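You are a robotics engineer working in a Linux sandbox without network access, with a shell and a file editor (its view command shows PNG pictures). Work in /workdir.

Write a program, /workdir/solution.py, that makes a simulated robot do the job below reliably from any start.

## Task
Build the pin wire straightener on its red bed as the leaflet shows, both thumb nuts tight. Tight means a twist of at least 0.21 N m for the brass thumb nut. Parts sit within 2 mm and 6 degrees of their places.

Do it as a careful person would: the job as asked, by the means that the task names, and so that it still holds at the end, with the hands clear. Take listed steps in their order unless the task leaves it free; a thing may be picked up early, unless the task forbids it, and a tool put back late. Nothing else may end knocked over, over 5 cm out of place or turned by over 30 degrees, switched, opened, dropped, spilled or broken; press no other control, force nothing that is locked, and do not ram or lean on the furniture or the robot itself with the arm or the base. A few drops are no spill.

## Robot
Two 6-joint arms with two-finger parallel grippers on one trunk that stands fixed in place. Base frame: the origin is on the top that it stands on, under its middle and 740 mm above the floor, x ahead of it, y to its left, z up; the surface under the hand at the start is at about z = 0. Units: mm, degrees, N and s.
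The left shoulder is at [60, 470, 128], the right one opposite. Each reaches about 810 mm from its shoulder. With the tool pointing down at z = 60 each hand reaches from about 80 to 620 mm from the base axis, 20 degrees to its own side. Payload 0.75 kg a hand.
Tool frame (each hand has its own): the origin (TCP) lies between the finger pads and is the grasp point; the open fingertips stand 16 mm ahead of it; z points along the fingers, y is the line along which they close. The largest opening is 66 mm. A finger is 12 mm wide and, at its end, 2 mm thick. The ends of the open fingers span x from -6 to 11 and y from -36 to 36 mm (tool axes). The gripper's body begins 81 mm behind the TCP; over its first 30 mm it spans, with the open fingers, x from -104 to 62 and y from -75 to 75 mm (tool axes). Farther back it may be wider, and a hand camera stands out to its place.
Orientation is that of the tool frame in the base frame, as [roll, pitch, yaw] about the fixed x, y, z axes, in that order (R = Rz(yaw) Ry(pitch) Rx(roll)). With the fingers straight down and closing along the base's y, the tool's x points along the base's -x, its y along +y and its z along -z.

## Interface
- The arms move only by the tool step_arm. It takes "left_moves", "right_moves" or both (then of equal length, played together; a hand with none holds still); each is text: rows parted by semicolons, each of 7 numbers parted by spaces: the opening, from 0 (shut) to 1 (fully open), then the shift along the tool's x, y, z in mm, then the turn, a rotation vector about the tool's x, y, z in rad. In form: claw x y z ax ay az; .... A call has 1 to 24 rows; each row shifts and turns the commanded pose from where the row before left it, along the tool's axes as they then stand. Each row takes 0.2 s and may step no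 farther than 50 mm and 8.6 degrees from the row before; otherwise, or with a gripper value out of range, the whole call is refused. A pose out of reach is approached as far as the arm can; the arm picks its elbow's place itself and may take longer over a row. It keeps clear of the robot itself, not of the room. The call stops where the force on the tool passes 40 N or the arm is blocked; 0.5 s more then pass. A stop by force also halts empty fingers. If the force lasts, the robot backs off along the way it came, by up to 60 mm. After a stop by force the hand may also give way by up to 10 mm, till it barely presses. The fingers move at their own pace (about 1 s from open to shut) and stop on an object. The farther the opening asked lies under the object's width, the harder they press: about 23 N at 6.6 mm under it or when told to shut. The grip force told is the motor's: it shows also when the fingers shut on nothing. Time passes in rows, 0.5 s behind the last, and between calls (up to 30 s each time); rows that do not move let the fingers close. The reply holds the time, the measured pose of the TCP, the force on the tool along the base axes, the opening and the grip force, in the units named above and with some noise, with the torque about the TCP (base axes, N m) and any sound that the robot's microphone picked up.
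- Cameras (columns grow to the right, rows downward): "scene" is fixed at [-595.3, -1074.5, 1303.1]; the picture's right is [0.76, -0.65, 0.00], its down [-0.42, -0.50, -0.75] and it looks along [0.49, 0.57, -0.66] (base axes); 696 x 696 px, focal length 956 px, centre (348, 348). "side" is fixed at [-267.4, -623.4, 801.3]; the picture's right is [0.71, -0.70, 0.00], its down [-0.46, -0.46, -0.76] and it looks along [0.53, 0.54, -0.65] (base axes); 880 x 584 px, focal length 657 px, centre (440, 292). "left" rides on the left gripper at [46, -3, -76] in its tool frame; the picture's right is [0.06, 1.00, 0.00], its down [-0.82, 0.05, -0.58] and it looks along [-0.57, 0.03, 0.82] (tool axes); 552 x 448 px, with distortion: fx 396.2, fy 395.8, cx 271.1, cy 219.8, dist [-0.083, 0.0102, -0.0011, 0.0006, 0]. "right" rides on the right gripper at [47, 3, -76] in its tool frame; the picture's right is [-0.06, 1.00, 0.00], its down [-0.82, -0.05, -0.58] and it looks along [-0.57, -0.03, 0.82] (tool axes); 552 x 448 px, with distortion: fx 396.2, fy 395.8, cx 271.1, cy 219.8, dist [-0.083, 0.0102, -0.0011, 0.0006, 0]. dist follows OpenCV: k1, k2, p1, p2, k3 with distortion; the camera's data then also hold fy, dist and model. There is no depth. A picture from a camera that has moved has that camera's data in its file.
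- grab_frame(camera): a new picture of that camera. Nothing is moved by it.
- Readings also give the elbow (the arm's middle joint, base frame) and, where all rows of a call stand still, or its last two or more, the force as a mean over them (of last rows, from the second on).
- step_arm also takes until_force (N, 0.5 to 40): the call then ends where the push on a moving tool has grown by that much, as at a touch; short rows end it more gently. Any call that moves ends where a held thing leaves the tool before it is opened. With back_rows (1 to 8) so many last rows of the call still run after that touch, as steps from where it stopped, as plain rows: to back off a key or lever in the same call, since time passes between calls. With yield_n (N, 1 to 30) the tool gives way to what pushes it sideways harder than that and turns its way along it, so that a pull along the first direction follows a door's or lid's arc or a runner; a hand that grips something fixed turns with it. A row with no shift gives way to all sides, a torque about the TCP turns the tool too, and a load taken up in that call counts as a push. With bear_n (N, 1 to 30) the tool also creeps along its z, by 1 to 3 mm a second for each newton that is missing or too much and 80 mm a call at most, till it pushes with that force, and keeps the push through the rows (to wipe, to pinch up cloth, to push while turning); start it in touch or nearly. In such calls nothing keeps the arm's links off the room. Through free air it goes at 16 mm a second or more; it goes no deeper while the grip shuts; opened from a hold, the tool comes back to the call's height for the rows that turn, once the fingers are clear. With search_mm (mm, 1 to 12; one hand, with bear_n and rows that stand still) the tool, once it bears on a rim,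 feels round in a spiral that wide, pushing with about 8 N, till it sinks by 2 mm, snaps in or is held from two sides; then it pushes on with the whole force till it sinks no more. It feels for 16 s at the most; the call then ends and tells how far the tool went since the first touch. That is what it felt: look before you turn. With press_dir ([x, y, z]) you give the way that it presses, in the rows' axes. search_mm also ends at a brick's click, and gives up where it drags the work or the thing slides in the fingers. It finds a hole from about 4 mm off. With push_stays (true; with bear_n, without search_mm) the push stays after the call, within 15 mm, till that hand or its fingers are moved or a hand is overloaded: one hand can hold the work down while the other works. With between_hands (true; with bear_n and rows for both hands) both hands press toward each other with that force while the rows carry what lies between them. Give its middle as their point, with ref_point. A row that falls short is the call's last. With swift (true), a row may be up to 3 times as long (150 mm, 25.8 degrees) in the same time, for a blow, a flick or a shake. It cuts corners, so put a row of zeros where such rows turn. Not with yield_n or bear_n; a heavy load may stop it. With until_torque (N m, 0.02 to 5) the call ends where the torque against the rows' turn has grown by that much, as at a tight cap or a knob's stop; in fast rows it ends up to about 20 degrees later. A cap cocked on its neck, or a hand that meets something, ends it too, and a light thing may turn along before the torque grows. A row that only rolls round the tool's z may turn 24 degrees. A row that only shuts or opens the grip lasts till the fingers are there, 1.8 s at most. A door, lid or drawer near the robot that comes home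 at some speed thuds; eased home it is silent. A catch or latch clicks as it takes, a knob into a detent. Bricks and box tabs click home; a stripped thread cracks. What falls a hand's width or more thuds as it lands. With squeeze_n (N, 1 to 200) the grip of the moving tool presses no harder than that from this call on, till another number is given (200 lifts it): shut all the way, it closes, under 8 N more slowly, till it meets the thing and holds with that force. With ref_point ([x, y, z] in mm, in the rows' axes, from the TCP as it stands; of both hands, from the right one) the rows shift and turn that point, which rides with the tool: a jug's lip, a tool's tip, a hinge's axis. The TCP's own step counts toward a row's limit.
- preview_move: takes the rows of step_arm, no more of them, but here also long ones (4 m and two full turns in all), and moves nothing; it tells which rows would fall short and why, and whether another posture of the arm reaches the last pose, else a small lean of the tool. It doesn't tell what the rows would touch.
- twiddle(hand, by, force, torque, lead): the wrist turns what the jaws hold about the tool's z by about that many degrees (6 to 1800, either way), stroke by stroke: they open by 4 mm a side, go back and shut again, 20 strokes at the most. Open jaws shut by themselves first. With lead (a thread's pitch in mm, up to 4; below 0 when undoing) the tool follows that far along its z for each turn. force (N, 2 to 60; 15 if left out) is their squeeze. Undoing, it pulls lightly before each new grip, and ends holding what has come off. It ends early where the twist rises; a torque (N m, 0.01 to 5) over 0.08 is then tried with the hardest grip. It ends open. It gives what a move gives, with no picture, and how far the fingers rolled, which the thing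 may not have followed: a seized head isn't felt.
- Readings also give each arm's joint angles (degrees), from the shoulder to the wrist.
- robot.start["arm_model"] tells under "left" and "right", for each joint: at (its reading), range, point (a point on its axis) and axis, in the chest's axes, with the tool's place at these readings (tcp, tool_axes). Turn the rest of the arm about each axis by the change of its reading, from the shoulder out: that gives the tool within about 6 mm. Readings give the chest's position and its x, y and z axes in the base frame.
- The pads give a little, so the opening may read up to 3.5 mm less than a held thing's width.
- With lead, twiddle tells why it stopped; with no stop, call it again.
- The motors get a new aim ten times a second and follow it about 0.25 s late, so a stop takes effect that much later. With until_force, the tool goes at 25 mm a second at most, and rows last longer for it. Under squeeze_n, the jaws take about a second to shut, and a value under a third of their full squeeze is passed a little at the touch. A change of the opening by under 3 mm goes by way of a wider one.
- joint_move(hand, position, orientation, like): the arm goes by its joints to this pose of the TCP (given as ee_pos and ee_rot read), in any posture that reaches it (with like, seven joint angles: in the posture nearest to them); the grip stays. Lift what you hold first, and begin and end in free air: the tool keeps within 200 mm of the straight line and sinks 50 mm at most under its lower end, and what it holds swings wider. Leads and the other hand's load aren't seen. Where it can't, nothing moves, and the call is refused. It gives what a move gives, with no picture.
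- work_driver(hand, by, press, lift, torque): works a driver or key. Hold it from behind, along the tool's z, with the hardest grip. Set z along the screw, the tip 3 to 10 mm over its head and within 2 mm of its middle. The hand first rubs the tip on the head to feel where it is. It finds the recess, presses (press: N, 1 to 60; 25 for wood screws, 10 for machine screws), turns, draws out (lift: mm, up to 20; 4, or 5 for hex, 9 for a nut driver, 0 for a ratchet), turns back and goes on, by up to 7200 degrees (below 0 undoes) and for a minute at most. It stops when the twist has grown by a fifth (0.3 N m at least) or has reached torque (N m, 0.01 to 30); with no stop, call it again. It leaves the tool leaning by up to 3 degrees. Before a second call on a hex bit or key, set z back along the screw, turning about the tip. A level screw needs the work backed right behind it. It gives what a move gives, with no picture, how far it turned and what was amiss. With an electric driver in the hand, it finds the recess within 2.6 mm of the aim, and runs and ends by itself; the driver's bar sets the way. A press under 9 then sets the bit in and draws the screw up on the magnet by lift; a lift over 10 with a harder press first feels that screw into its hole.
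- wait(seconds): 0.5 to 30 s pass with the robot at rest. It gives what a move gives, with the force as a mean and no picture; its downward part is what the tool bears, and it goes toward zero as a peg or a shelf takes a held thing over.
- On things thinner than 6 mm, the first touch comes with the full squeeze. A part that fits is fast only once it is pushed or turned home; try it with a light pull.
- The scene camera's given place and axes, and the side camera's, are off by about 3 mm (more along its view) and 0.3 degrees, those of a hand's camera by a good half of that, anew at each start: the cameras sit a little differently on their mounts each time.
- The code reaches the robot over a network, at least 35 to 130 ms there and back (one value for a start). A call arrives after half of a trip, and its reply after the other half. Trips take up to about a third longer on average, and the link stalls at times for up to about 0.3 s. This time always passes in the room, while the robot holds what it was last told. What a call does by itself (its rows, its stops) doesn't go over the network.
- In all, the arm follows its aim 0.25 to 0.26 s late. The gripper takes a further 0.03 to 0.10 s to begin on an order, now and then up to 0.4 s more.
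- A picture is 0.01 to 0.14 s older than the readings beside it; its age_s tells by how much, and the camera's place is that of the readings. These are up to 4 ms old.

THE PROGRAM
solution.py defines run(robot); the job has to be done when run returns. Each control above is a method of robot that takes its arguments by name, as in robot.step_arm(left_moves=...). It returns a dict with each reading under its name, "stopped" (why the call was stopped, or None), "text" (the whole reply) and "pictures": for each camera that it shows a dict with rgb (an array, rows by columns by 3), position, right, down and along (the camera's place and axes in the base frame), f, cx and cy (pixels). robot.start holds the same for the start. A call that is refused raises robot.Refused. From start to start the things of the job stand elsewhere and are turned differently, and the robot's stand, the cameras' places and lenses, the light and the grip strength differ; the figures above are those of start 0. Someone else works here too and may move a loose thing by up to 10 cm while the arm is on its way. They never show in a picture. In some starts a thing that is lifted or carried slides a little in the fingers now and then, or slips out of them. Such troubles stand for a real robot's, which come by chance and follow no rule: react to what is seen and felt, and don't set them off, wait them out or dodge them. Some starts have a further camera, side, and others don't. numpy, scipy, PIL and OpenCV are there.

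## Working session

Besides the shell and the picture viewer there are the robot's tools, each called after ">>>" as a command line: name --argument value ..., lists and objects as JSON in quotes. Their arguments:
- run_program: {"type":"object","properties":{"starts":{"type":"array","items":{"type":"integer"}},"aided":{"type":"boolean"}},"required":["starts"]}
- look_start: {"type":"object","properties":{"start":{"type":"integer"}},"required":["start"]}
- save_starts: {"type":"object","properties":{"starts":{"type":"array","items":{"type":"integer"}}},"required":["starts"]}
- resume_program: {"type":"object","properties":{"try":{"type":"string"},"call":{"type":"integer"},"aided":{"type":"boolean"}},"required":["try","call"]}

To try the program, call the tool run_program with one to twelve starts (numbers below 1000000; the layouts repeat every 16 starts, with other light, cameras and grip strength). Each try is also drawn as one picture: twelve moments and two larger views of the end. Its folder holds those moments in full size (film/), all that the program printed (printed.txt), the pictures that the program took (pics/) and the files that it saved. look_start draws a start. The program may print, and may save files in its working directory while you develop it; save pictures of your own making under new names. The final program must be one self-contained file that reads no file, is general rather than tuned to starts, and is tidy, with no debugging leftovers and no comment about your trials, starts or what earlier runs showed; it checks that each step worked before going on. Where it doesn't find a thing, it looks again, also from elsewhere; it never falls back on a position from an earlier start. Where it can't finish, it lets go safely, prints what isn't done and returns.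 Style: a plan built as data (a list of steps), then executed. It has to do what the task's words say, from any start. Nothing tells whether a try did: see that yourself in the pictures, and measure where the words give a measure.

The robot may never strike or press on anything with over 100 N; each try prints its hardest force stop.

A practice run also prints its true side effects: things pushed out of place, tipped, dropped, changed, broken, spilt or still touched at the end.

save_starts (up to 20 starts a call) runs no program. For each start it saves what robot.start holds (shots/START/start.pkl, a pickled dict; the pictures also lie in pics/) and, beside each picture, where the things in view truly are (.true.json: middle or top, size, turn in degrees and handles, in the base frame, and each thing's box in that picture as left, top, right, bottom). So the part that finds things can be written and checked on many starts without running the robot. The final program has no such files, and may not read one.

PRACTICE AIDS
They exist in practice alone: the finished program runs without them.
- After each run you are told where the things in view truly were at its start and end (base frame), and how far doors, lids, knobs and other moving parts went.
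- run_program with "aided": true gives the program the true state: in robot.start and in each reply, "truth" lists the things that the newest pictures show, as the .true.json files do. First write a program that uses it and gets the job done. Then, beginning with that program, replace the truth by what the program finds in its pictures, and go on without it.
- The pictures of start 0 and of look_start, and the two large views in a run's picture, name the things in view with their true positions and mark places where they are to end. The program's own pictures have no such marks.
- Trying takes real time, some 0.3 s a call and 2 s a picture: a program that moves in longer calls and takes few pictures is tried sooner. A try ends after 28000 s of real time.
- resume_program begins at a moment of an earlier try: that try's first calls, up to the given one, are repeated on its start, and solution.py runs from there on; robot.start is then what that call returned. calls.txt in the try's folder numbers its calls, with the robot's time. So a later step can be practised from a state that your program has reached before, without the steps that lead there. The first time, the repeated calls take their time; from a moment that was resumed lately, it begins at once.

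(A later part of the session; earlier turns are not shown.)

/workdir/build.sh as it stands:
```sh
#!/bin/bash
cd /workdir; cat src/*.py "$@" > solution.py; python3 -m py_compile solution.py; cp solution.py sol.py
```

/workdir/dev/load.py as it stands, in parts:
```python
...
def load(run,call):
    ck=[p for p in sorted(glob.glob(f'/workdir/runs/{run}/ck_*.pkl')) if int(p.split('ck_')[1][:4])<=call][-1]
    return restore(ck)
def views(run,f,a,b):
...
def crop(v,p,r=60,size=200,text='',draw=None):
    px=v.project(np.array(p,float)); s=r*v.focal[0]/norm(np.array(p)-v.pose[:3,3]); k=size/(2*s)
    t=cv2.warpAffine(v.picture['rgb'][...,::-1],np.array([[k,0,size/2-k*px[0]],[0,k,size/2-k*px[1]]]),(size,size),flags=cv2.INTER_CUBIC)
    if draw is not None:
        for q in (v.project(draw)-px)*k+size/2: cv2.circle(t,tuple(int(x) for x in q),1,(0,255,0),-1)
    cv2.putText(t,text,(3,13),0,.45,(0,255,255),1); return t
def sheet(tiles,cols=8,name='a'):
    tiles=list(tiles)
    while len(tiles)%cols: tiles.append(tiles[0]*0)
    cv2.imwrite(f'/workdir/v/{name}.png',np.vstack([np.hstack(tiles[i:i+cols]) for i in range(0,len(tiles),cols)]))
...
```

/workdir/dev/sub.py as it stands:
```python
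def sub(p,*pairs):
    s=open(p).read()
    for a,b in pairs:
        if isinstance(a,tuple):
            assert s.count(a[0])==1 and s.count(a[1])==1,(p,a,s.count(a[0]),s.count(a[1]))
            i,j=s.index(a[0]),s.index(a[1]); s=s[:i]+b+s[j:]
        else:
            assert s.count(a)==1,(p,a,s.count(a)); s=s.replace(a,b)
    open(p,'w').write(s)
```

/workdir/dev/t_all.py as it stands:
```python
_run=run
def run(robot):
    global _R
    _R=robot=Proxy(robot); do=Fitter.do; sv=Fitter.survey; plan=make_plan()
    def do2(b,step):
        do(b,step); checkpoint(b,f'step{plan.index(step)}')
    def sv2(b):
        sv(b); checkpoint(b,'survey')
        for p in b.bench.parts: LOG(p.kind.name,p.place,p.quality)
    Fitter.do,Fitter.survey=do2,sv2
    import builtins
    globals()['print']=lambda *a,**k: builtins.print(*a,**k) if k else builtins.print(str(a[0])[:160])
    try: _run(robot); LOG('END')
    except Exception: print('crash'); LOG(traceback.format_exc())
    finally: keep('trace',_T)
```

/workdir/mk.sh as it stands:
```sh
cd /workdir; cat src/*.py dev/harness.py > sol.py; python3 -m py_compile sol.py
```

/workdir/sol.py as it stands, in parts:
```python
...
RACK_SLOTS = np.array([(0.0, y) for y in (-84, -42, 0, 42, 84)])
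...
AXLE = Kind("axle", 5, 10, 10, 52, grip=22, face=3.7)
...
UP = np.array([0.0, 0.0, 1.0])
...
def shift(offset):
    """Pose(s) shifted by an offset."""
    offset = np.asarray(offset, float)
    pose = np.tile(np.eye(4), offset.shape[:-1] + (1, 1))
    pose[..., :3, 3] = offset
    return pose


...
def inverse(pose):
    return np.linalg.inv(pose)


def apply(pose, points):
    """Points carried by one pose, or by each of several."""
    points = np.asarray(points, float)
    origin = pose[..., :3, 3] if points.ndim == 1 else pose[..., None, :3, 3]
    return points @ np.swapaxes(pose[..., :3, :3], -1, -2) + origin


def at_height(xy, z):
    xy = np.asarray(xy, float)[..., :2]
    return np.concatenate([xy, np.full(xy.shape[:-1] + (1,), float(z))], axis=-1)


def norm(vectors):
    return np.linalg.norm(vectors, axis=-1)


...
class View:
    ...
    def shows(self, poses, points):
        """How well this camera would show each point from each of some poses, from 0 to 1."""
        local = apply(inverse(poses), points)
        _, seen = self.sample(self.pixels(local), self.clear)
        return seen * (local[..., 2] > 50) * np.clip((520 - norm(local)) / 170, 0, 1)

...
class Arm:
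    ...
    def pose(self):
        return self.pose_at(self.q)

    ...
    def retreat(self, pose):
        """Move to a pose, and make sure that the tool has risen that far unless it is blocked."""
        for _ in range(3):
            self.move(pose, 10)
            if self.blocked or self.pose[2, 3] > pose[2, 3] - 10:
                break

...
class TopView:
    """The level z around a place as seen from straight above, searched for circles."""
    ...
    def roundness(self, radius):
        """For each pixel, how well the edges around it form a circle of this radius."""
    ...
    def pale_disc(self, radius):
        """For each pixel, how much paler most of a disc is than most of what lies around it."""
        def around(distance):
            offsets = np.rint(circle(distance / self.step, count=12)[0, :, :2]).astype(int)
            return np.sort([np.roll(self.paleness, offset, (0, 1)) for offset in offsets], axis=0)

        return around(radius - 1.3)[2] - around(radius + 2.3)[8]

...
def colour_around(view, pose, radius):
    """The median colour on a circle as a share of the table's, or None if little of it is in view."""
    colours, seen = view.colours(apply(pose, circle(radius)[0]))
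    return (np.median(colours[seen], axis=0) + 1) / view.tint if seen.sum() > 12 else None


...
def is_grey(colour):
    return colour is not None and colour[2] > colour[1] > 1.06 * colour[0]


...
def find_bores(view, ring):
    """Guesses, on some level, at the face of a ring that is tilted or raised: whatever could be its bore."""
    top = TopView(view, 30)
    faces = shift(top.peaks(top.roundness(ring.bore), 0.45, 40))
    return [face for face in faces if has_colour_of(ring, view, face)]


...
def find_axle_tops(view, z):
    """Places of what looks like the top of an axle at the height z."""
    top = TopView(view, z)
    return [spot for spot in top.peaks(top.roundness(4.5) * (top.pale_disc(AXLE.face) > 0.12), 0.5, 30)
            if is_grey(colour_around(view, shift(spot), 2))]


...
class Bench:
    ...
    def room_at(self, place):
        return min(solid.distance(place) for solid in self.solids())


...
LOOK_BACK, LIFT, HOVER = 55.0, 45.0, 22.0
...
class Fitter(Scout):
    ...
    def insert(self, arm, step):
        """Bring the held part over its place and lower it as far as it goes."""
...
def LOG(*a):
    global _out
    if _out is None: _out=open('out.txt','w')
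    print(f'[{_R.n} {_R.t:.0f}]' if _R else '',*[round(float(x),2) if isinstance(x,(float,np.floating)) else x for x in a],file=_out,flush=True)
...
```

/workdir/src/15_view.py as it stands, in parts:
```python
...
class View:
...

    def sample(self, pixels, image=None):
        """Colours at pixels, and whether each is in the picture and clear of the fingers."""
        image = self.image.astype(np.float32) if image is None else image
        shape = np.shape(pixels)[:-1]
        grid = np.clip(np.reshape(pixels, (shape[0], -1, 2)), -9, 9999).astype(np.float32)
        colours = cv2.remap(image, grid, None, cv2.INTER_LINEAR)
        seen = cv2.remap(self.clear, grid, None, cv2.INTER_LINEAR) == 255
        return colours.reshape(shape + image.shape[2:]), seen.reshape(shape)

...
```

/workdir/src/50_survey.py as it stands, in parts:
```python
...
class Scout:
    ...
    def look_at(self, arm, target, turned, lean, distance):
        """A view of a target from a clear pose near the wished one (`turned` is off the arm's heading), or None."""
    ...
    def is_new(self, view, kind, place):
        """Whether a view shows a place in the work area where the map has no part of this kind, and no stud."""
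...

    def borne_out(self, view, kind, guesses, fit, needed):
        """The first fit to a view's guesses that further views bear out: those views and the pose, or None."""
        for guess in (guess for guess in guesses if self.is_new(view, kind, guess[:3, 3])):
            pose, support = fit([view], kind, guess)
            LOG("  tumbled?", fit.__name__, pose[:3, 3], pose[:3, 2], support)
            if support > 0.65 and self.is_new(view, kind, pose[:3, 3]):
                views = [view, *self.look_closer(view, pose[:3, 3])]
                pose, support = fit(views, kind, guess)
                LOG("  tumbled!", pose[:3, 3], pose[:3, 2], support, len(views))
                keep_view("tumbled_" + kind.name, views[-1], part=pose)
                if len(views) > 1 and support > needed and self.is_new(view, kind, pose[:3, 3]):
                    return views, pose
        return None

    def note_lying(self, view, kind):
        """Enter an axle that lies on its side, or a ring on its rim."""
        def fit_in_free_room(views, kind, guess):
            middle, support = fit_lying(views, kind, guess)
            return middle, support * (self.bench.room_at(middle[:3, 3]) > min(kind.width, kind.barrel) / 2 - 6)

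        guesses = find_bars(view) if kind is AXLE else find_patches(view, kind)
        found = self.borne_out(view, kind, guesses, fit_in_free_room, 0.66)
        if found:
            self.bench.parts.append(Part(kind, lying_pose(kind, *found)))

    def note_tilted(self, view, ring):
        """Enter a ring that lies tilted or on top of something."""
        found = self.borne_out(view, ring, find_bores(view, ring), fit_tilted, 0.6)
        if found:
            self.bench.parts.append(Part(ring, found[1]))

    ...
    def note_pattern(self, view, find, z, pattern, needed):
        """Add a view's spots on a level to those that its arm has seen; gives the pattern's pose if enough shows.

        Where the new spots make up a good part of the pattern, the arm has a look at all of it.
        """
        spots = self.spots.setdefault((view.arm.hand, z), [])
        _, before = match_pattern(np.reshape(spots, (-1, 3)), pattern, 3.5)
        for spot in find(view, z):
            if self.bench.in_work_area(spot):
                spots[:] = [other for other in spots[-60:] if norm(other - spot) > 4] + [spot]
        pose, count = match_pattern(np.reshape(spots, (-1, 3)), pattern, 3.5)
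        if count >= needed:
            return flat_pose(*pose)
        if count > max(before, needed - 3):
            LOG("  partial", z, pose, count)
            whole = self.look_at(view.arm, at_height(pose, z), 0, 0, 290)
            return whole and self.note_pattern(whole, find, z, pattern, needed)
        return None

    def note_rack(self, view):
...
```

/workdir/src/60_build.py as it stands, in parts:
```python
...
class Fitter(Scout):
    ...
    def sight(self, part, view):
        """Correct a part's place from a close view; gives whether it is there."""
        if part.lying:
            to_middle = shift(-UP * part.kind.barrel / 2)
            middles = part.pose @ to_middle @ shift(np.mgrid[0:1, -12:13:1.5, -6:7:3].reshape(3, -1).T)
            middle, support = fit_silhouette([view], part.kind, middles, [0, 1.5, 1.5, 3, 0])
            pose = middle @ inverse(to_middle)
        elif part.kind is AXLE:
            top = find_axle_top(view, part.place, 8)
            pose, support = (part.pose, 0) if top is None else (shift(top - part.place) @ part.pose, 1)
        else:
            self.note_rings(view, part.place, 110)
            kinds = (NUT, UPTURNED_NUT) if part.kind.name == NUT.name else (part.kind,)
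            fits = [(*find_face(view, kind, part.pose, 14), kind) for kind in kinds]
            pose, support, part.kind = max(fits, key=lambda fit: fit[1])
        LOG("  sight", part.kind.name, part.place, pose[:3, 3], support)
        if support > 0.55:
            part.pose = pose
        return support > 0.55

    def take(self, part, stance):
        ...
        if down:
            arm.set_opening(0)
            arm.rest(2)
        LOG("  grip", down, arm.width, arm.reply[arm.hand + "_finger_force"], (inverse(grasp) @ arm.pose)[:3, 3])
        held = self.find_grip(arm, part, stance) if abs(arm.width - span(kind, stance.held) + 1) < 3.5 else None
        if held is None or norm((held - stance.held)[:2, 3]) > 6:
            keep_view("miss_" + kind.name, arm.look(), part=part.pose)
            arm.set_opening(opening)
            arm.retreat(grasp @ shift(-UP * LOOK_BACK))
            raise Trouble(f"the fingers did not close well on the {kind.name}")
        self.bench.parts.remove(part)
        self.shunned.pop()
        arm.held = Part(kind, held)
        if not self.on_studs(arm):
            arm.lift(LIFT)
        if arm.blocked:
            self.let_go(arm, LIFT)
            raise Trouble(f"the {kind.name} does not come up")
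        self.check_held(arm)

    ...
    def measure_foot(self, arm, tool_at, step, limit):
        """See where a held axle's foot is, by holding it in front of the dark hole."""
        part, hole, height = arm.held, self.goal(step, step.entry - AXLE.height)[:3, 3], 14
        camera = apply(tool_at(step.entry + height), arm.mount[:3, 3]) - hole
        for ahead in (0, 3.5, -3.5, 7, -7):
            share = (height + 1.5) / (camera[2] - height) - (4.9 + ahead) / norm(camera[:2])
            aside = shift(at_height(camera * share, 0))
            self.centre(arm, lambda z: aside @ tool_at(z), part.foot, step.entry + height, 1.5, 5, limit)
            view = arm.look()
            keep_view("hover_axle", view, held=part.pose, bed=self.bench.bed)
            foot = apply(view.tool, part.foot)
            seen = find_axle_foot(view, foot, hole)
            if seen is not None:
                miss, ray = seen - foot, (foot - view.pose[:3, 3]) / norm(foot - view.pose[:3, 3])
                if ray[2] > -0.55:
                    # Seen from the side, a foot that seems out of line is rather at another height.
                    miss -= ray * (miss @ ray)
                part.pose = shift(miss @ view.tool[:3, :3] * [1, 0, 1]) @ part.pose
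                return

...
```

```bash
cd /workdir && grep -n "SETUP\|INJECT\|TROUBLE\|STEP\|tumbled!\|  grip\|  sight" runs/026_start95/out.txt | cut -c1-200 | head -70
```

```text
75:[83 135] SETUP _stand rack
77:[86 142]   sight axle [378.32 206.17  60.  ] [379.52 205.97  60.  ] 1
90:[101 155]   grip True 8.7 33.1 [ 1.17 -0.21  1.39]
103:[119 175] INJECT axle [388.24 268.22  78.  ] [0. 0. 1.]
104:[119 175] TROUBLE dev: forgotten
115:[137 210] STEP put the axle at (17.5, -56) on the bed [387.45 268.79  77.  ] 19.38 ('left', 25, 277, 300) None
117:[140 216]   sight axle [387.45 268.79  77.  ] [386.65 269.99  77.  ] 1
127:[151 226]   grip True 8.3 33.1 [0.48 2.65 1.41]
154:[184 258] SETUP _wall bed
156:[187 270]   sight axle [378.32 248.17  60.  ] [378.92 247.97  60.  ] 1
167:[199 281]   grip True 8.4 33.2 [ 0.05 -0.65  0.9 ]
180:[220 314]   sight axle [320. 200.   5.] [320.61 208.45   5.  ] 0.95
189:[230 325]   grip True 50.9 32.9 [-1.52 -0.24  0.64]
203:[250 354] INJECT axle [383.2   14.76   5.  ] [0. 1. 0.]
204:[250 354] TROUBLE dev: forgotten
209:[259 373]   tumbled! [386.34 -11.78   8.17] [ 0.   -1.   -0.03] 0.95 3
211:[259 373] STEP put the axle at (-17.5, -28) on the bed [386.4  -37.78   5.  ] 83.18 ('right', -180, 97, 75) [200. -60.   5.]
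214:[263 400]   sight axle [386.4  -37.78   5.  ] [387.57 -38.22   5.  ] 0.93
223:[273 410]   grip True 50.9 33.1 [0.08 0.87 1.28]
235:[290 430] STEP put the axle at (-17.5, -28) on the bed [200. -60.   5.] 36.58 ('right', -49, 0, 172) None
237:[293 437]   sight axle [200. -60.   5.] [194.39 -61.94   5.  ] 0.89
245:[302 446]   grip True 8.6 32.9 [-0.7   0.34  0.29]
271:[333 477] SETUP _wall leaflet
274:[338 495]   sight axle [378.32 290.17  60.  ] [379.12 289.57  60.  ] 1
284:[349 504]   grip True 8.5 33.1 [-0.28 -0.49  0.68]
297:[369 531]   sight axle [320. 200.   5.] [319.38 211.91   5.  ] 0.94
305:[378 540]   grip True 8.6 33.2 [-0.57 -0.99  1.99]
316:[394 560] INJECT axle [503.36  53.36   5.  ] [-0.02  1.    0.  ]
317:[394 560] TROUBLE dev: forgotten
322:[403 575]   tumbled! [502.85  28.38   9.59] [ 0.02 -1.   -0.04] 0.65 3
329:[412 591]   tumbled! [504.97  25.53   3.8 ] [ 0.01 -1.    0.  ] 0.62 3
339:[427 620]   tumbled! [504.73  27.26   6.66] [ 0.03 -1.   -0.03] 0.62 3
351:[445 654]   tumbled! [505.21  24.92   3.15] [ 0.02 -1.   -0.01] 0.62 3
355:[451 664]   tumbled! [505.01  25.09   4.3 ] [ 0.02 -1.   -0.01] 0.62 3
394:[520 811]   tumbled! [343.01 112.6   53.54] [-0.78 -0.23  0.58] 0.57 3
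400:[528 830]   tumbled! [  5.42 -41.29  47.68] [-0.97 -0.07 -0.22] 0.0 3
404:[535 845]   tumbled! [343.04 -93.5   47.92] [ 0.85 -0.37 -0.38] 0.5 3
420:[563 899]   tumbled! [345.61 -77.94  45.33] [-0.78 -0.5   0.38] 0.47 3
428:[575 926] STEP put the axle at (17.5, 0) on the bed [378.32 332.17  60.  ] 12.35 ('left', 9, 337, 300) None
431:[579 932]   sight axle [378.32 332.17  60.  ] [379.12 332.57  60.  ] 1
441:[590 942]   grip True 8.3 33.1 [0.32 0.57 0.64]
458:[612 964] SETUP _stand table
460:[615 970]   sight axle [378.32 374.17  60.  ] [379.32 373.97  60.  ] 1
470:[626 980]   grip True 8.5 32.5 [0.35 0.3  0.1 ]
482:[643 999] INJECT axle [220. 220.  52.] [0. 0. 1.]
483:[643 999] TROUBLE dev: forgotten
508:[689 1091]   tumbled! [-48.43  -4.97  32.72] [ 0.24 -0.7   0.68] 0.0 3
547:[753 1220]   tumbled! [348.49 117.85  39.8 ] [-0.81 -0.36  0.46] 0.73 3
549:[753 1220] STEP put the axle at (-17.5, 28) on the bed [369.67 127.15  27.94] 62.45 ('left', -70, 352, 352) [420.  80.   5.]
552:[758 1245]   sight axle [369.67 127.15  27.94] [376.97 116.6   26.69] 0.36
553:[758 1245] TROUBLE the axle is not where it was
591:[830 1390]   tumbled! [504.88  25.19   3.66] [ 0.03 -1.    0.01] 0.63 3
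595:[836 1401]   tumbled! [504.53  27.97   8.6 ] [ 0.03 -1.   -0.07] 0.62 3
637:[909 1548]   tumbled! [347.26 113.24  44.34] [-0.89 -0.19  0.42] 0.55 3
642:[915 1560]   tumbled! [341.44 -92.89  40.76] [ 0.72 -0.34 -0.6 ] 0.0 3
651:[928 1585] STEP put the axle at (-17.5, 28) on the bed [220.47 218.6   52.  ] 10.01 ('left', 0, 300, 300) None
654:[932 1594]   sight axle [220.47 218.6   52.  ] [220.27 218.8   52.  ] 1
665:[944 1605]   grip True 8.5 33.2 [-1.1  -0.38  1.69]
668:[948 1609] TROUBLE the arm was stopped in row 3 (left hand): the held thing left the tool; the commanded pose is now the measured one
685:[979 1670]   tumbled! [503.35  27.     5.64] [ 0.01 -1.    0.01] 0.64 3
712:[1026 1764]   tumbled! [505.13  25.11   3.02] [ 0.03 -1.   -0.03] 0.63 3
716:[1032 1774]   tumbled! [504.65  27.92   8.82] [ 0.03 -0.99 -0.11] 0.62 3
760:[1104 1920]   tumbled! [345.   -94.53  46.01] [ 0.84 -0.36 -0.41] 0.51 3
777:[1132 1972] STEP put the axle at (-17.5, 28) on the bed [218.72 217.16  52.  ] 10.0 ('left', 0, 300, 300) None
780:[1136 1980]   sight axle [218.72 217.16  52.  ] [218.12 217.36  52.  ] 1
791:[1148 1991]   grip True 8.5 33.4 [0.19 0.29 0.78]
843:[1228 2124]   tumbled! [346.03 -78.01  45.05] [-0.8  -0.48  0.36] 0.48 3
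869:[1269 2206]   tumbled! [ 0.84 33.23 38.89] [-0.01 -1.   -0.08] 0.0 2
873:[1275 2217]   tumbled! [348.09 -86.28  43.57] [-0.9  -0.09  0.43] 0.47 3
894:[1310 2291] TROUBLE no axle is to be seen
```

```bash
cd /workdir && for s in 83 89 93; do echo == $s; grep -A400 "stroke" runs/026_start$s/out.txt | grep "stroke.*True\|tighten \|STRAYED\|TROUBLE" | cut -c1-210; done; grep -A22 Traceback runs/026_start85/out.txt | cut -c1-200
```

```text
== 83
[1121 1339]   stroke -152.77 -116.34 True -0.13 [-0.1, -0.4, -0.4] 26.8
[1131 1348]    tighten -97.97 [0.12 0.22 0.21 0.18 0.21 0.08 0.25 0.3  0.04 0.04] 21.7
[1132 1350]   STRAYED 0.21
[1142 1358]   stroke -152.87 -152.87 True -0.02 [-2.4, -1.4, 3.9] 26.8
[1164 1380]    tighten -110.96 [0.08 0.01 0.1  0.16 0.21 0.26 0.34 0.37 0.34 0.33 0.26 0.28 0.25 0.19 0.14 0.22 0.16 0.16 0.23 0.15 0.21 0.25] 21.5
[1165 1382]   STRAYED 0.35
[1176 1392]   stroke -153.06 -153.06 True 0.03 [3.5, 3.8, 0.8] 26.8
[1198 1414]    tighten -111.28 [0.11 0.12 0.08 0.09 0.03 0.12 0.17 0.26 0.28 0.34 0.29 0.34 0.33 0.28 0.22 0.09 0.19 0.07 0.07 0.18 0.2  0.22] 22.4
[1329 1577]   stroke -157.35 -129.24 True -0.12 [-1.0, 1.2, -0.6] 26.7
[1339 1586]    tighten -111.56 [ 0.14  0.14  0.19  0.17  0.17 -0.04  0.15  0.25  0.12  0.1 ] 22.4
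[1340 1588]   STRAYED 0.18
[1350 1597]   stroke -157.23 -157.23 True 0.0 [0.4, 0.0, 5.4] 26.3
[1366 1613]    tighten -126.89 [0.2  0.22 0.3  0.31 0.26 0.27 0.22 0.15 0.05 0.04 0.14 0.15 0.2  0.26 0.2  0.21] 22.2
[1367 1614]   STRAYED 0.29
[1377 1623]   stroke -157.51 -157.51 True -0.04 [0.1, 2.5, 3.1] 26.6
[1399 1645]    tighten -115.31 [0.12 0.17 0.2  0.3  0.23 0.24 0.16 0.21 0.19 0.15 0.15 0.1  0.07 0.11 0.03 0.1  0.12 0.26 0.29 0.33 0.26 0.28] 21.9
[1407 1652]   stroke -157.45 -157.45 True -0.05 [1.3, -4.5, 0.3] 26.3
[1423 1668]    tighten -126.8 [0.1  0.16 0.13 0.17 0.19 0.2  0.2  0.23 0.2  0.   0.16 0.11 0.14 0.16 0.19 0.19] 22.0
[1424 1669]   STRAYED 0.21
== 89
[1349 1578]   stroke -151.87 -99.34 True 0.0 [-0.6, -1.4, 0.2] 26.5
[1371 1600]    tighten -56.66 [0.04 0.07 0.07 0.1  0.12 0.16 0.21 0.24 0.24 0.25 0.29 0.33 0.34 0.33 0.28 0.29 0.27 0.21 0.25 0.18 0.21 0.11] 19.9
[1380 1608]   stroke -151.73 -151.73 True -0.04 [3.0, 5.8, 0.2] 27.3
[1400 1628]    tighten -112.76 [0.18 0.15 0.16 0.08 0.1  0.02 0.18 0.26 0.29 0.35 0.31 0.31 0.28 0.27 0.23 0.21 0.22 0.14 0.14 0.16] 19.8
[1401 1629]   STRAYED 0.32
[1524 1794]   stroke -154.5 -113.5 True -0.15 [-0.2, 0.3, -0.6] 26.7
[1535 1805]    tighten -94.19 [0.08 0.22 0.24 0.23 0.23 0.2  0.06 0.22 0.13 0.2  0.15] 19.9
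[1536 1806]   STRAYED 0.23
[1548 1816]   stroke -154.04 -154.04 True -0.04 [-4.2, 2.9, -0.3] 27.1
[1564 1832]    tighten -123.13 [0.15 0.06 0.09 0.1  0.18 0.24 0.21 0.26 0.28 0.25 0.26 0.09 0.17 0.17 0.19 0.16] 19.9
[1565 1833]   STRAYED 0.26
[1576 1843]   stroke -154.78 -154.78 True -0.02 [1.3, -2.5, -0.1] 27.1
[1598 1864]    tighten -112.47 [0.16 0.15 0.06 0.11 0.08 0.18 0.2  0.17 0.29 0.24 0.29 0.26 0.27 0.36 0.28 0.13 0.16 0.19 0.13 0.25 0.24 0.25] 19.9
[1604 1870]   stroke -155.1 -155.1 True 0.02 [1.1, -1.5, 0.6] 27.1
[1626 1891]    tighten -113.05 [0.2  0.18 0.13 0.07 0.1  0.07 0.15 0.17 0.15 0.26 0.31 0.29 0.27 0.26 0.3  0.28 0.23 0.13 0.15 0.13 0.25 0.23] 20.1
== 93
[1251 1563]   stroke -155.49 -137.03 True -0.24 [1.0, -1.0, 1.1] 26.4
[1273 1584]    tighten -96.82 [0.05 0.21 0.26 0.28 0.32 0.35 0.34 0.26 0.28 0.25 0.25 0.19 0.2  0.1  0.09 0.09 0.04 0.07 0.17 0.23 0.28 0.36] 24.9
[1274 1585]   STRAYED 0.34
[1284 1594]   stroke -155.67 -155.67 True 0.08 [-0.1, -0.6, 6.7] 26.3
[1300 1609]    tighten -125.32 [0.25 0.34 0.33 0.31 0.32 0.31 0.17 0.17 0.13 0.16 0.21 0.27 0.28 0.27 0.26 0.27] 25.3
[1301 1610]   STRAYED 0.33
[1314 1621]   stroke -155.34 -155.34 True 0.0 [-2.4, 3.7, 0.8] 26.3
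[1327 1634]    tighten -131.09 [0.19 0.24 0.21 0.27 0.22 0.23 0.22 0.1  0.14 0.12 0.15 0.27 0.2 ] 25.0
[1328 1635]   STRAYED 0.24
[1338 1643]   stroke -155.37 -155.37 True 0.02 [-1.1, 2.3, 2.4] 26.4
[1352 1657]    tighten -129.25 [0.2  0.21 0.24 0.25 0.25 0.19 0.26 0.   0.07 0.08 0.16 0.17 0.16 0.23] 25.2
[1353 1658]   STRAYED 0.25
[1367 1669]   stroke -155.7 -155.7 True -0.04 [2.8, -3.0, 0.5] 26.3
[1373 1675]    tighten -146.41 [0.2  0.24 0.32 0.39 0.36 0.35] 24.4
[1496 1827]   stroke -155.36 -100.97 True -0.2 [3.0, -4.7, -0.2] 25.9
[1507 1837]    tighten -81.79 [0.06 0.19 0.19 0.21 0.26 0.31 0.38 0.14 0.17 0.16 0.15] 24.6
[1508 1838]   STRAYED 0.32
[1518 1847]   stroke -154.46 -154.46 True 0.05 [0.5, -0.5, 6.8] 26.8
[1535 1863]    tighten -123.32 [0.26 0.24 0.21 0.19 0.16 0.13 0.1  0.08 0.09 0.07 0.01 0.11 0.19 0.18 0.33 0.33 0.43] 24.7
[192 370] TROUBLE Traceback (most recent call last):
  File "solution.py", line 2146, in do
    return getattr(self, step.verb)(step)
           ~~~~~~~~~~~~~~~~~~~~~~~~^^^^^^
  File "solution.py", line 2273, in _put2
    p=fn(b,arg); b.bench.parts.remove(p); b.trail=[p.place]; b.shunned=[]; LOG('INJECT',p.kind.name,p.place,p.pose[:3,2]); raise Trouble('dev: forgotten')
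  File "solution.py", line 2250, in _stand
    G=[{'rack':B.rack@shift([u(-12,12),_rng.choice([-63,-21,21,63])+u(-4,4),78]),'bed':B.bed@shift([_rng.choice([-22,22]),u(70,80)*_rng.choice([-1,1]),72]),
               ~~~~~~^~~~~~~~~~~~~~~~~~~~~~~~~~~~~~~~~~~~~~~~~~~~~~~~~~~~~~~~~~~
ValueError: matmul: Input operand 0 does not have enough dimensions (has 0, gufunc core with signature (n?,k),(k,m?)->(n?,m?) requires 1)

[192 370]   swing left [420.72 109.18 235.  ] 0 0.0 25.0
[195 379]   partial 60.0 [376.89 302.59 180.  ] 3
[195 379]   swing left [310.89 340.59 246.73] 0 0.0 25.0
[198 385]  search left [420.72 109.18 235.  ] 85.1 []
[198 385] STEP put the axle at (17.5, -56) on the bed [375.89 306.24  60.  ] 10.34 ('left', 0, 330, 307) None
[198 385]   swing left [378.49 304.74 109.5 ] 0 0.0 25.0
[201 388]   sight axle [375.89 306.24  60.  ] [375.69 306.64  60.  ] 1
[202 390]    centre 2.58 13.88 1.9
[203 390]    centre 1.48 7.78 1.0
[204 391]    centre 0.38 2.9 1.4
[205 392]    centre 0.05 0.31 2.4
[206 393]    sink [-0.02  0.93 20.44] [0.5, -0.2, 2.2]
```

```bash
cd /workdir && cat dev/show.py | head -30; ls runs/026_start90/ | grep view_0[456] | tail -22; grep TEST runs/022_*/out.txt | grep " 0.25 1 " | cut -c1-170; sed -n 404,432p runs/026_start90/out.txt | cut -c1-200
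```

```text
import sys; sys.path.insert(0,'/workdir/dev'); from off import *
# show.py run from to [tags] [cols] [zoom]
run,a,b=sys.argv[1],int(sys.argv[2]),int(sys.argv[3]); tags=sys.argv[4].split(',') if len(sys.argv)>4 and sys.argv[4]!='-' else None
cols=int(sys.argv[5]) if len(sys.argv)>5 else 5; zoom=float(sys.argv[6]) if len(sys.argv)>6 else 1.0
ims=[]
for f in sorted(glob.glob(f'/workdir/runs/{run}/view_*')):
    n=int(f.split('/')[-1][5:9]); tag=f.split('/')[-1][10:-4]
    if not a<=n<=b or (tags and not any(tag.startswith(t) for t in tags)): continue
    v=getview(f); d=v.d; P=d['part'] if 'part' in d else v.tool@d['held'] if 'held' in d else None
    kind=next((k for k in(AXLE,PLATE)+RINGS if k.name in tag),NUT)
    pts=face_outline(kind)[0][::4] if kind is not AXLE else np.vstack([circle(3.7,0,12)[0],circle(4.9,-50.5,12)[0]])
    im=crop(v,[276,min(224,150/zoom)],zoom,(300,300),[(apply(P,pts),(0,255,0))] if P is not None else [],gain=1.25)
    cv2.putText(im,f'{n} {tag}',(3,14),0,0.5,(255,255,0),1); ims.append(im)
sheet(ims,cols)
view_0418_done_spacer.pkl
view_0422_look_spacer.pkl
view_0432_shut_spacer.pkl
view_0436_hover_spacer.pkl
view_0455_done_spacer.pkl
view_0461_look_spacer.pkl
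view_0471_shut_spacer.pkl
view_0498_tumbled_spacer.pkl
view_0501_look_spacer.pkl
view_0513_miss_spacer.pkl
view_0520_look_spacer.pkl
view_0535_miss_spacer.pkl
view_0541_look_spacer.pkl
view_0559_miss_spacer.pkl
view_0565_look_spacer.pkl
view_0577_miss_spacer.pkl
view_0583_look_spacer.pkl
view_0596_miss_spacer.pkl
view_0602_look_spacer.pkl
view_0615_miss_spacer.pkl
view_0621_look_spacer.pkl
view_0635_miss_spacer.pkl
runs/022_start106/out.txt:[282 354] TEST 0.25 1 stop True dq 0.78 M -0.01 -0.05 -0.03 grip 23.4 ['roller axle', 'brass spacer', 'grooved roller', 'roller axle', 'brass sp
runs/022_start106/out.txt:[479 587] TEST 0.25 1 stop True dq 1.6 M 0.0 0.02 0.0 grip 22.9 ['roller axle', 'brass spacer', 'grooved roller', 'roller axle', 'brass spacer',
runs/022_start111/out.txt:[276 349] TEST 0.25 1 stop True dq 0.51 M 0.03 -0.07 -0.03 grip 33.5 ['roller axle', 'brass spacer', 'grooved roller', 'roller axle', 'brass spa
runs/022_start111/out.txt:[536 670] TEST 0.25 1 stop True dq 0.7 M -0.04 -0.04 -0.04 grip 33.2 ['roller axle', 'brass spacer', 'grooved roller', 'roller axle', 'brass spa
runs/022_start112/out.txt:[295 395] TEST 0.25 1 stop True dq 0.88 M 0.03 -0.02 -0.07 grip 21.7 ['roller axle', 'brass spacer', 'grooved roller', 'roller axle', 'brass spa
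runs/022_start112/out.txt:[504 634] TEST 0.25 1 stop True dq 0.92 M -0.02 0.0 -0.05 grip 22.0 ['roller axle', 'brass spacer', 'grooved roller', 'roller axle', 'brass spac
[484 590]    sink [ 0.52 -0.11  7.18] [-0.9, 1.4, 3.7]
[485 591]    sink [ 0.69 -0.36  7.08] [0.5, 1.7, 6.5]
[488 596] INJECT spacer [461.49 124.25   9.5 ] [0.33 0.94 0.  ]
[488 596] TROUBLE dev: forgotten
[488 596]   swing left [501.47 215.   235.  ] 2 0.0 25.0
[491 602]   tumbled? fit_tilted [225.14  29.19  10.16] [-0.33 -0.28  0.9 ] 0.38
[491 602]   tumbled? fit_tilted [416.59  69.07   7.58] [-0.48 -0.37  0.79] 0.32
[491 602]   tumbled? fit_tilted [447.83 120.66  80.18] [-0.12 -0.44  0.89] 0.48
[491 602]   tumbled? fit_in_free_room [458.23 119.04   9.5 ] [-0.19 -0.98  0.  ] 0.99
[491 602]   swing left [441.78 113.24  99.81] 0 0.0 25.0
[495 611]   swing left [467.12 134.05  99.81] 0 0.0 25.0
[498 618]   tumbled! [458.81 118.34   9.5 ] [-0.35 -0.94  0.  ] 0.99 3
[498 618]  search left [501.47 215.   235.  ] 28.0 []
[498 618] STEP put the spacer at (17.5, 0) on the bed [460.37 122.56   9.5 ] 49.21 ('left', -40, 0, 97) [440. -40.   9.]
[498 618]   swing left [477.9  170.09  54.54] 2 0.0 25.0
[501 640]   sight spacer [460.37 122.56   9.5 ] [463.98 128.33   9.5 ] 1.0
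[502 642]    centre 2.98 15.07 0.9
[503 643]    centre 0.19 8.19 0.6
[504 644]    centre 0.36 3.19 1.1
[505 644]    centre 0.46 0.21 1.0
[506 645]    sink [4.76 9.61 9.72] [0.2, -0.2, 1.2]
[507 646]    sink [2.68 5.63 4.71] [1.4, 0.1, 1.5]
[508 647]    sink [2.78 2.85 2.82] [-1.4, 0.8, 2.4]
[509 648]    sink [2.   2.08 0.5 ] [-2.6, 2.7, 3.6]
[511 650]   grip True 0.0 22.4 [ 1.39  0.9  -2.33]
[515 654] TROUBLE the fingers did not close well on the spacer
[515 654] STEP put the spacer at (17.5, 0) on the bed [463.98 128.33   9.5 ] 52.11 ('left', 50, 180, 262) [440. -40.   9.]
[515 654]   swing left [485.9  171.28  58.51] 4 0.0 18.3
[520 686]   sight spacer [463.98 128.33   9.5 ] [462.18 123.59   9.5 ] 1.0
```

```bash
cd /workdir && python3 dev/show.py 026_start90 495 600 tumbled,look,miss 4 1.5
```

```text
(no output)
```

View /workdir/v/a.png

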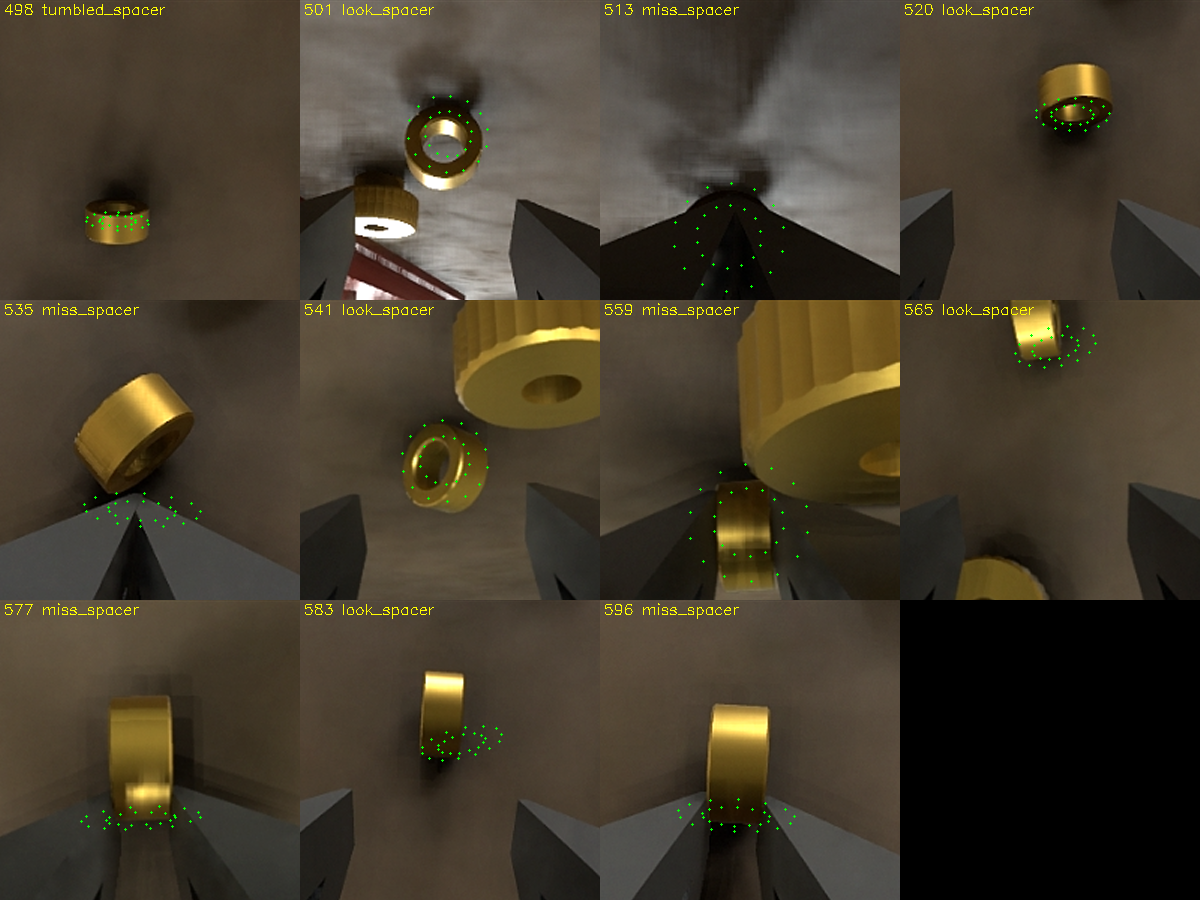

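```bash
cd /workdir && grep -n "search\|partial\|NO GLANCE" runs/026_start85/out.txt | head -48 | cut -c1-150; for d in runs/02[1456]_*; do echo -n "$(basename $d | cut -c1-3,10-):$(awk '/STEP|SETUP/{exit} / search/{n++} END{print n}' $d/out.txt) "; done
```

```text
50:[73 89]   partial 24.0 [ 395.75 -181.     -0.08] 5
54:[80 128]  search left [262.94 524.15 235.  ] 63.6 ['axle', 'spacer']
56:[83 135]  search left [172.69  49.62 235.  ] 45.7 ['axle', 'spacer']
58:[87 144]  search left [ 60.1 259.8 235. ] 42.7 ['axle']
60:[90 152]  search left [552.72 601.8  235.  ] 36.9 ['axle']
63:[94 160]  search right [ 371.87 -290.2   235.  ] 34.7 ['axle']
65:[97 165]  search right [  60.1 -260.2  235. ] 35.6 ['axle']
67:[100 170]  search right [ 436.82 -252.7   235.  ] 19.8 ['axle']
70:[104 180]  search left [270.1 469.8 235. ] 17.8 ['axle']
72:[108 192]  search left [114.45 266.96 235.  ] 18.4 ['axle']
74:[111 199]   partial 60.0 [375.51 389.21  -0.11] 3
76:[114 202]   partial 60.0 [375.23 432.36   0.  ] 4
78:[117 205]  search left [345.1 469.8 235. ] 17.2 ['axle']
80:[120 211]  search right [ 165.1  -288.33  235.  ] 9.2 ['axle']
82:[123 217]  search right [ 501.77 -215.2   235.  ] 10.1 ['axle']
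85:[127 228]  search left [270.1 469.8 235. ] 6.6 ['axle']
87:[130 235]  search left [420.1 469.8 235. ] 8.0 ['axle']
89:[133 240]  search left [501.77 214.8  235.  ] 6.8 ['axle']
91:[136 246]  search left [  5.75 266.96 235.  ] 5.8 ['axle']
93:[140 256]  search left [270.1 469.8 235. ] 4.2 ['axle']
96:[145 270]  search right [ 552.72 -338.2   235.  ] 3.9 ['axle']
98:[149 279]  search right [  60.1 -185.2  235. ] 4.5 ['axle']
101:[153 286]  search left [480.28 582.39 235.  ] 2.5 ['axle']
103:[156 292]  search left [436.82 252.3  235.  ] 2.4 ['axle']
105:[160 302]  search left [172.69  49.62 235.  ] 2.1 ['axle']
107:[165 316]  search left [262.94 415.45 235.  ] 2.1 ['axle']
109:[169 327]  search left [480.28 582.39 235.  ] 1.7 ['axle']
112:[173 335]  search right [ 552.72 -338.2   235.  ] 1.5 ['axle']
114:[176 340]   partial 60.0 [ 259.45 -184.69   75.3 ] 3
116:[179 344]  search right [ 208.59 -321.71  235.  ] 1.9 ['axle']
118:[182 348]  search right [ 501.77 -215.2   235.  ] 1.1 ['axle']
120:[185 355]  search right [   5.75 -267.36  235.  ] 1.0 ['axle']
123:[189 363]  search left [  5.75 266.96 235.  ] 0.8 ['axle']
125:[192 370]  search left [241.97 574.8  235.  ] 1.0 ['axle']
152:[195 379]   partial 60.0 [376.89 302.59 180.  ] 3
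154:[198 385]  search left [420.72 109.18 235.  ] 85.1 []
237:[306 520]  search left [367.69 162.21 235.  ] 28.9 []
352:[456 734]  search left [335.39 543.56 235.  ] 28.4 []
444:[576 897]  search left [202.6  222.98 235.  ] 28.7 []
740:[930 1259]  search left [315.1   28.13 235.  ] 23.5 []
021104: 021105:1 021106: 021107:7 021108:1 021110:1 021111:1 021112:7 021114:2 021117:3 021118:7 021125:21 02481:1 02482:7 02483:21 02484:1 02487: 02488:6 02491:7 02493:11 02494:6 02496:6 02581:1 02582:2 02583:8 02584:1 02585:28 02586:7 02587: 02588:26 02682:7 02683:3 02685:30 02689:1 02690:14 02691:9 02693:21 02695:1 
```

```bash
cd /workdir && cat > /tmp/a.py <<'E'
import sys; sys.path.insert(0,'dev')
from load import *
f=load('026_start85',400); V=views('026_start85',f,70,200)
slots=apply(f.bench.rack,at_height(RACK_SLOTS,60)); print(slots)
tiles=[]
for c,v in V.items():
    sh=v.shows(v.pose[None],slots)[0]
    if v.arm.hand!='left' or sh.max()<0.2: continue
    S=find_axle_tops(v,60); top=TopView(v,60); R=top.roundness(4.5); P=top.pale_disc(AXLE.face)
    out=[]
    for s,h in zip(slots,sh):
        m=norm(top.grid-s)<4
        if h>0 and m.any():
            i=R[m].argmax(); col=colour_around(v,shift(top.grid[m][i]),2)
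            out.append('%s R%.2f P%.2f g%d'%('Y' if any(norm(x-s)<4 for x in S) else '-',R[m][i],P[m][i],is_grey(col)))
            tiles.append(crop(v,s,20,130,f'{c} {out[-1][0]}'))
        else: out.append('.')
    print(c,out)
sheet(tiles[:60],10)
E
python3 /tmp/a.py
```

```text
[[375.89 474.24  60.  ]
 [375.89 432.24  60.  ]
 [375.89 390.24  60.  ]
 [375.89 348.24  60.  ]
 [375.89 306.24  60.  ]]
80 ['Y R0.75 P0.39 g1', '.', '.', '.', '.']
87 ['.', '.', '.', 'Y R0.51 P0.31 g1', '.']
111 ['Y R0.79 P0.31 g1', 'Y R0.87 P0.31 g1', '.', '.', '.']
114 ['Y R0.65 P0.35 g1', 'Y R0.75 P0.41 g1', 'Y R0.77 P0.37 g1', 'Y R0.85 P0.43 g1', '- R0.47 P0.45 g1']
117 ['Y R0.68 P0.33 g1', 'Y R0.75 P0.40 g1', 'Y R0.79 P0.39 g1', '- R0.35 P0.34 g1', '.']
130 ['Y R0.60 P0.11 g1', 'Y R0.70 P0.22 g1', 'Y R0.76 P0.32 g1', 'Y R0.85 P0.49 g1', '- R0.41 P0.88 g1']
153 ['Y R0.81 P0.27 g1', '.', '.', '.', '.']
165 ['Y R0.68 P0.35 g1', 'Y R0.80 P0.33 g1', '.', '.', '.']
195 ['.', '.', '- R0.46 P0.16 g1', 'Y R0.59 P0.22 g1', 'Y R0.63 P0.18 g1']
198 ['Y R0.69 P0.37 g1', 'Y R0.74 P0.36 g1', 'Y R0.78 P0.41 g1', 'Y R0.84 P0.43 g1', 'Y R0.67 P0.38 g1']
```

View /workdir/v/a.png

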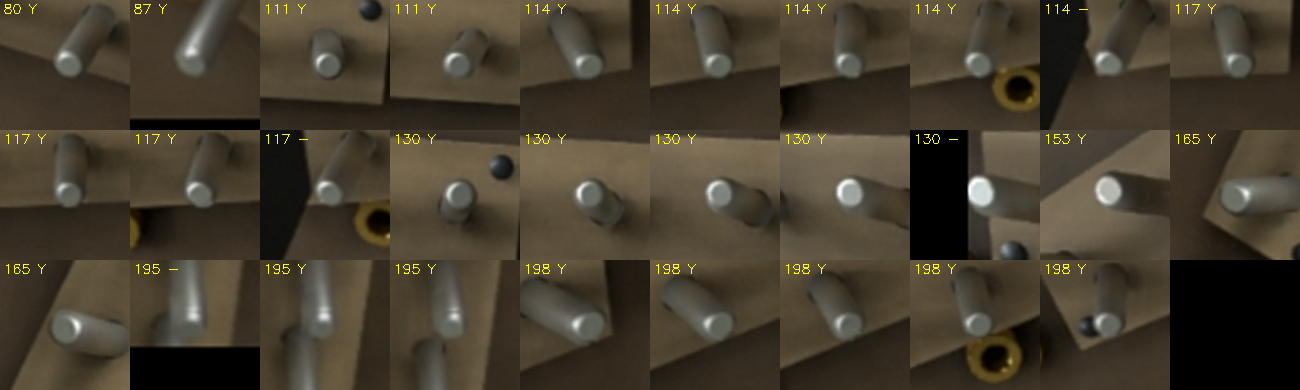

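```bash
cd /workdir && cat > /tmp/e.py <<'E'
import sys; sys.path.insert(0,'dev')
from sub import sub
sub('src/15_view.py',
('''    def sample(self, pixels, image=None):''','''    def across_ray(self, place, miss):
        """The part of a small shift of a place that shows in the picture."""
        ray = place - self.pose[:3, 3]
        return miss - ray * (miss @ ray) / (ray @ ray)

    def sample(self, pixels, image=None):'''))
sub('src/50_survey.py',
('''        if count > max(before, needed - 3):
            LOG("  partial", z, pose, count)
            whole = self.look_at(view.arm, at_height(pose, z), 0, 0, 290)
            return whole and self.note_pattern(whole, find, z, pattern, needed)
        return None
''','''        for turned in (0, 60) if count > max(before, needed - 3) else ():
            LOG("  partial", z, pose, count)
            whole = self.look_at(view.arm, at_height(pose, z), turned, 0, 290)
            found = whole and self.note_pattern(whole, find, z, pattern, needed)
            if found is not None:
                return found
        return None
'''),
('''        Where the new spots make up a good part of the pattern, the arm has a look at all of it.''',
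 '''        Where the new spots make up a good part of the pattern, the arm has a look or two at all of it.'''),
('''            return middle, support * (self.bench.room_at(middle[:3, 3]) > min(kind.width, kind.barrel) / 2 - 6)
''','''            free = self.bench.room_at(middle[:3, 3]) > min(kind.width, kind.barrel) / 2 - 6
            return middle, support * free * (1.0 if middle[2, 3] < kind.width else 0.85)
'''),
('''fit_in_free_room, 0.66)''','''fit_in_free_room)'''),
('''find_bores(view, ring), fit_tilted, 0.6)''','''find_bores(view, ring), fit_tilted)'''),
('''kind, guesses, fit, needed):''','''kind, guesses, fit):'''),
('''            if support > 0.65 and self.is_new(view, kind, pose[:3, 3]):''','''            if support > 0.62 and self.is_new(view, kind, pose[:3, 3]):'''),
('''support > needed and''','''support > 0.59 and'''))
sub('src/60_build.py',
('''            pose = middle @ inverse(to_middle)
''','''            pose = middle @ inverse(to_middle)
            pose[:2, 3] = (part.place + view.across_ray(part.place, pose[:3, 3] - part.place))[:2]
'''),
('''            arm.retreat(grasp @ shift(-UP * LOOK_BACK))
''','''            arm.retreat(grasp @ shift(-UP * LOOK_BACK))
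            if part.tumbled:
                self.bench.parts.remove(part)
'''),
('''                miss, ray = seen - foot, (foot - view.pose[:3, 3]) / norm(foot - view.pose[:3, 3])
                if ray[2] > -0.55:
                    # Seen from the side, a foot that seems out of line is rather at another height.
                    miss -= ray * (miss @ ray)
''','''                miss, ray = seen - foot, view.pose[:3, 3] - foot
                if ray[2] < 0.55 * norm(ray):
                    # Seen from the side, a foot that seems out of line is rather at another height.
                    miss = view.across_ray(foot, miss)
'''))
E
python3 /tmp/e.py && ./mk.sh && grep -h "tumbled!" runs/02[56]_*/out.txt | awk '{print}' | sed 's/.*tumbled! //' | python3 -c "
import sys,re
R=[]
for l in sys.stdin:
    v=[float(x) for x in re.findall(r'-?\d+\.?\d*',l)]
    R.append((v[2],v[5],v[6]))
for r in sorted(R):
    if r[0]>20 and r[2]>0.5: print(r,end=' ')
"; grep -h "  sight" runs/02[56]_*/out.txt | grep -v "60\.  *\]" | grep axle | cut -c1-120 | head -50
```

```text
(25.21, -0.07, 0.77) (27.08, -0.0, 1.0) (29.21, -0.41, 0.68) (39.8, 0.46, 0.73) (44.34, 0.42, 0.55) (46.01, -0.41, 0.51) (53.54, 0.58, 0.57) [225 289]   sight axle [260. 200.   5.] [254.75 200.16   5.  ] 1.0
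[266 372]   sight axle [226.49  12.9    5.  ] [228.2   14.24   5.  ] 0.96
[295 415]   sight axle [120. -80.   5.] [116.24 -80.4    5.  ] 0.81
[330 461]   sight axle [320.73 261.93  75.  ] [320.93 261.93  75.  ] 1
[362 499]   sight axle [260. 200.   5.] [256.34 198.85   5.  ] 1.0
[398 574]   sight axle [433.76   9.32   5.  ] [435.08   9.08   5.  ] 0.93
[432 624]   sight axle [400. 160.   5.] [400.53 159.74   5.  ] 1.0
[509 714]   sight axle [302.74  30.74  72.  ] [302.54  30.94  72.  ] 1
[247 362]   sight axle [370.81 214.79  76.  ] [371.41 215.59  76.  ] 1
[277 397]   sight axle [260. 140.   5.] [259.66 148.36   5.  ] 0.83
[303 434]   sight axle [311.07 146.91   5.  ] [308.63 146.81   5.  ] 0.95
[516 623]   sight axle [276.25 -42.27  25.  ] [277.36 -41.01  25.  ] 0.93
[592 714]   sight axle [260. 140.   5.] [259.46 146.8    5.  ] 0.8
[632 778]   sight axle [352.28 240.17   5.  ] [352.25 239.49   5.  ] 0.79
[665 820]   sight axle [420. 100.   5.] [422.2   93.52   5.  ] 0.77
[741 911]   sight axle [355.7   30.42  72.  ] [355.1   30.62  72.  ] 1
[272 473]   sight axle [376.28 367.55  75.  ] [377.08 365.35  75.  ] 1
[303 515]   sight axle [320. 300.   5.] [320.58 300.19   5.  ] 0.96
[342 586]   sight axle [382.05  76.1    5.  ] [381.93  76.23   5.  ] 0.96
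[377 639]   sight axle [188.  80.   5.] [189.07  75.26   5.  ] 0.98
[463 743]   sight axle [320. 300.   5.] [319.17 308.24   5.  ] 0.98
[552 884]   sight axle [326.48 208.71  67.  ] [326.68 208.11  67.  ] 1
[200 270]   sight axle [280. 200.   5.] [278.6  199.19   5.  ] 0.97
[240 340]   sight axle [348.75 -82.17   5.  ] [348.42 -81.09   5.  ] 0.99
[269 375]   sight axle [200. -60.   5.] [194.51 -60.79   5.  ] 0.74
[325 438]   sight axle [346.98 255.02  77.  ] [346.78 255.02  77.  ] 1
[357 477]   sight axle [280. 200.   5.] [280.51 199.73   5.  ] 0.96
[406 562]   sight axle [310.49 215.69   5.  ] [311.12 215.02   5.  ] 0.95
[436 608]   sight axle [380.  20.   5.] [381.91  17.53   5.  ] 0.99
[510 697]   sight axle [279.76 138.9   52.  ] [279.36 139.1   52.  ] 1
[152 229]   sight axle [393.87 260.36  76.  ] [393.87 260.36  76.  ] 1
[221 311]   sight axle [280. 140.   5.] [279.44 144.4    5.  ] 0.81
[257 375]   sight axle [389.03  26.4    5.  ] [388.79  27.94   5.  ] 0.89
[287 416]   sight axle [420.  60.   5.] [422.65  58.75   5.  ] 0.91
[302 441]   sight axle [422.65  58.75   5.  ] [421.52  57.11   5.  ] 0.97
[392 546]   sight axle [384.1  238.62  57.  ] [386.9  239.82  57.  ] 1
[458 626]   sight axle [388.32 281.28  59.  ] [388.52 280.68  59.  ] 1
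[277 475]   sight axle [320. 300.   5.] [320.51 314.88   5.  ] 0.98
[310 550]   sight axle [183.78 199.68   5.  ] [183.33 199.76   5.  ] 0.87
[340 586]   sight axle [240. 200.   5.] [240.85 199.93   5.  ] 0.99
[422 686]   sight axle [320. 300.   5.] [319.51 311.93   5.  ] 0.98
[459 752]   sight axle [405.66 417.66   5.  ] [406.86 417.94   5.  ] 0.7
[488 785]   sight axle [440. 260.   5.] [440.   260.14   5.  ] 0.97
[579 900]   sight axle [305.32 185.59  72.  ] [305.52 185.79  72.  ] 1
[131 201]   sight axle [383.31 228.06  76.  ] [382.71 228.86  76.  ] 1
[215 297]   sight axle [320. 200.   5.] [320.02 202.47   5.  ] 0.98
[251 357]   sight axle [273.5   38.45  39.84] [275.77  26.72  34.49] 0.6
[321 452]   sight axle [305.52 -29.79  64.  ] [305.72 -29.59  64.  ] 1
[448 569]   sight axle [332.7   21.63  25.  ] [331.14  15.71  25.  ] 0.59
[515 653]   sight axle [320. 200.   5.] [319.68 201.42   5.  ] 0.99
```

```bash
cd /workdir && sed -i 's/kind.width else 0.85)/kind.width else 0.9)/' src/50_survey.py && ./build.sh dev/harness.py dev/t_inject.py dev/t_all.py && python3 -m py_compile solution.py && cp -r src old/src_027
```

```text
(no output)
```

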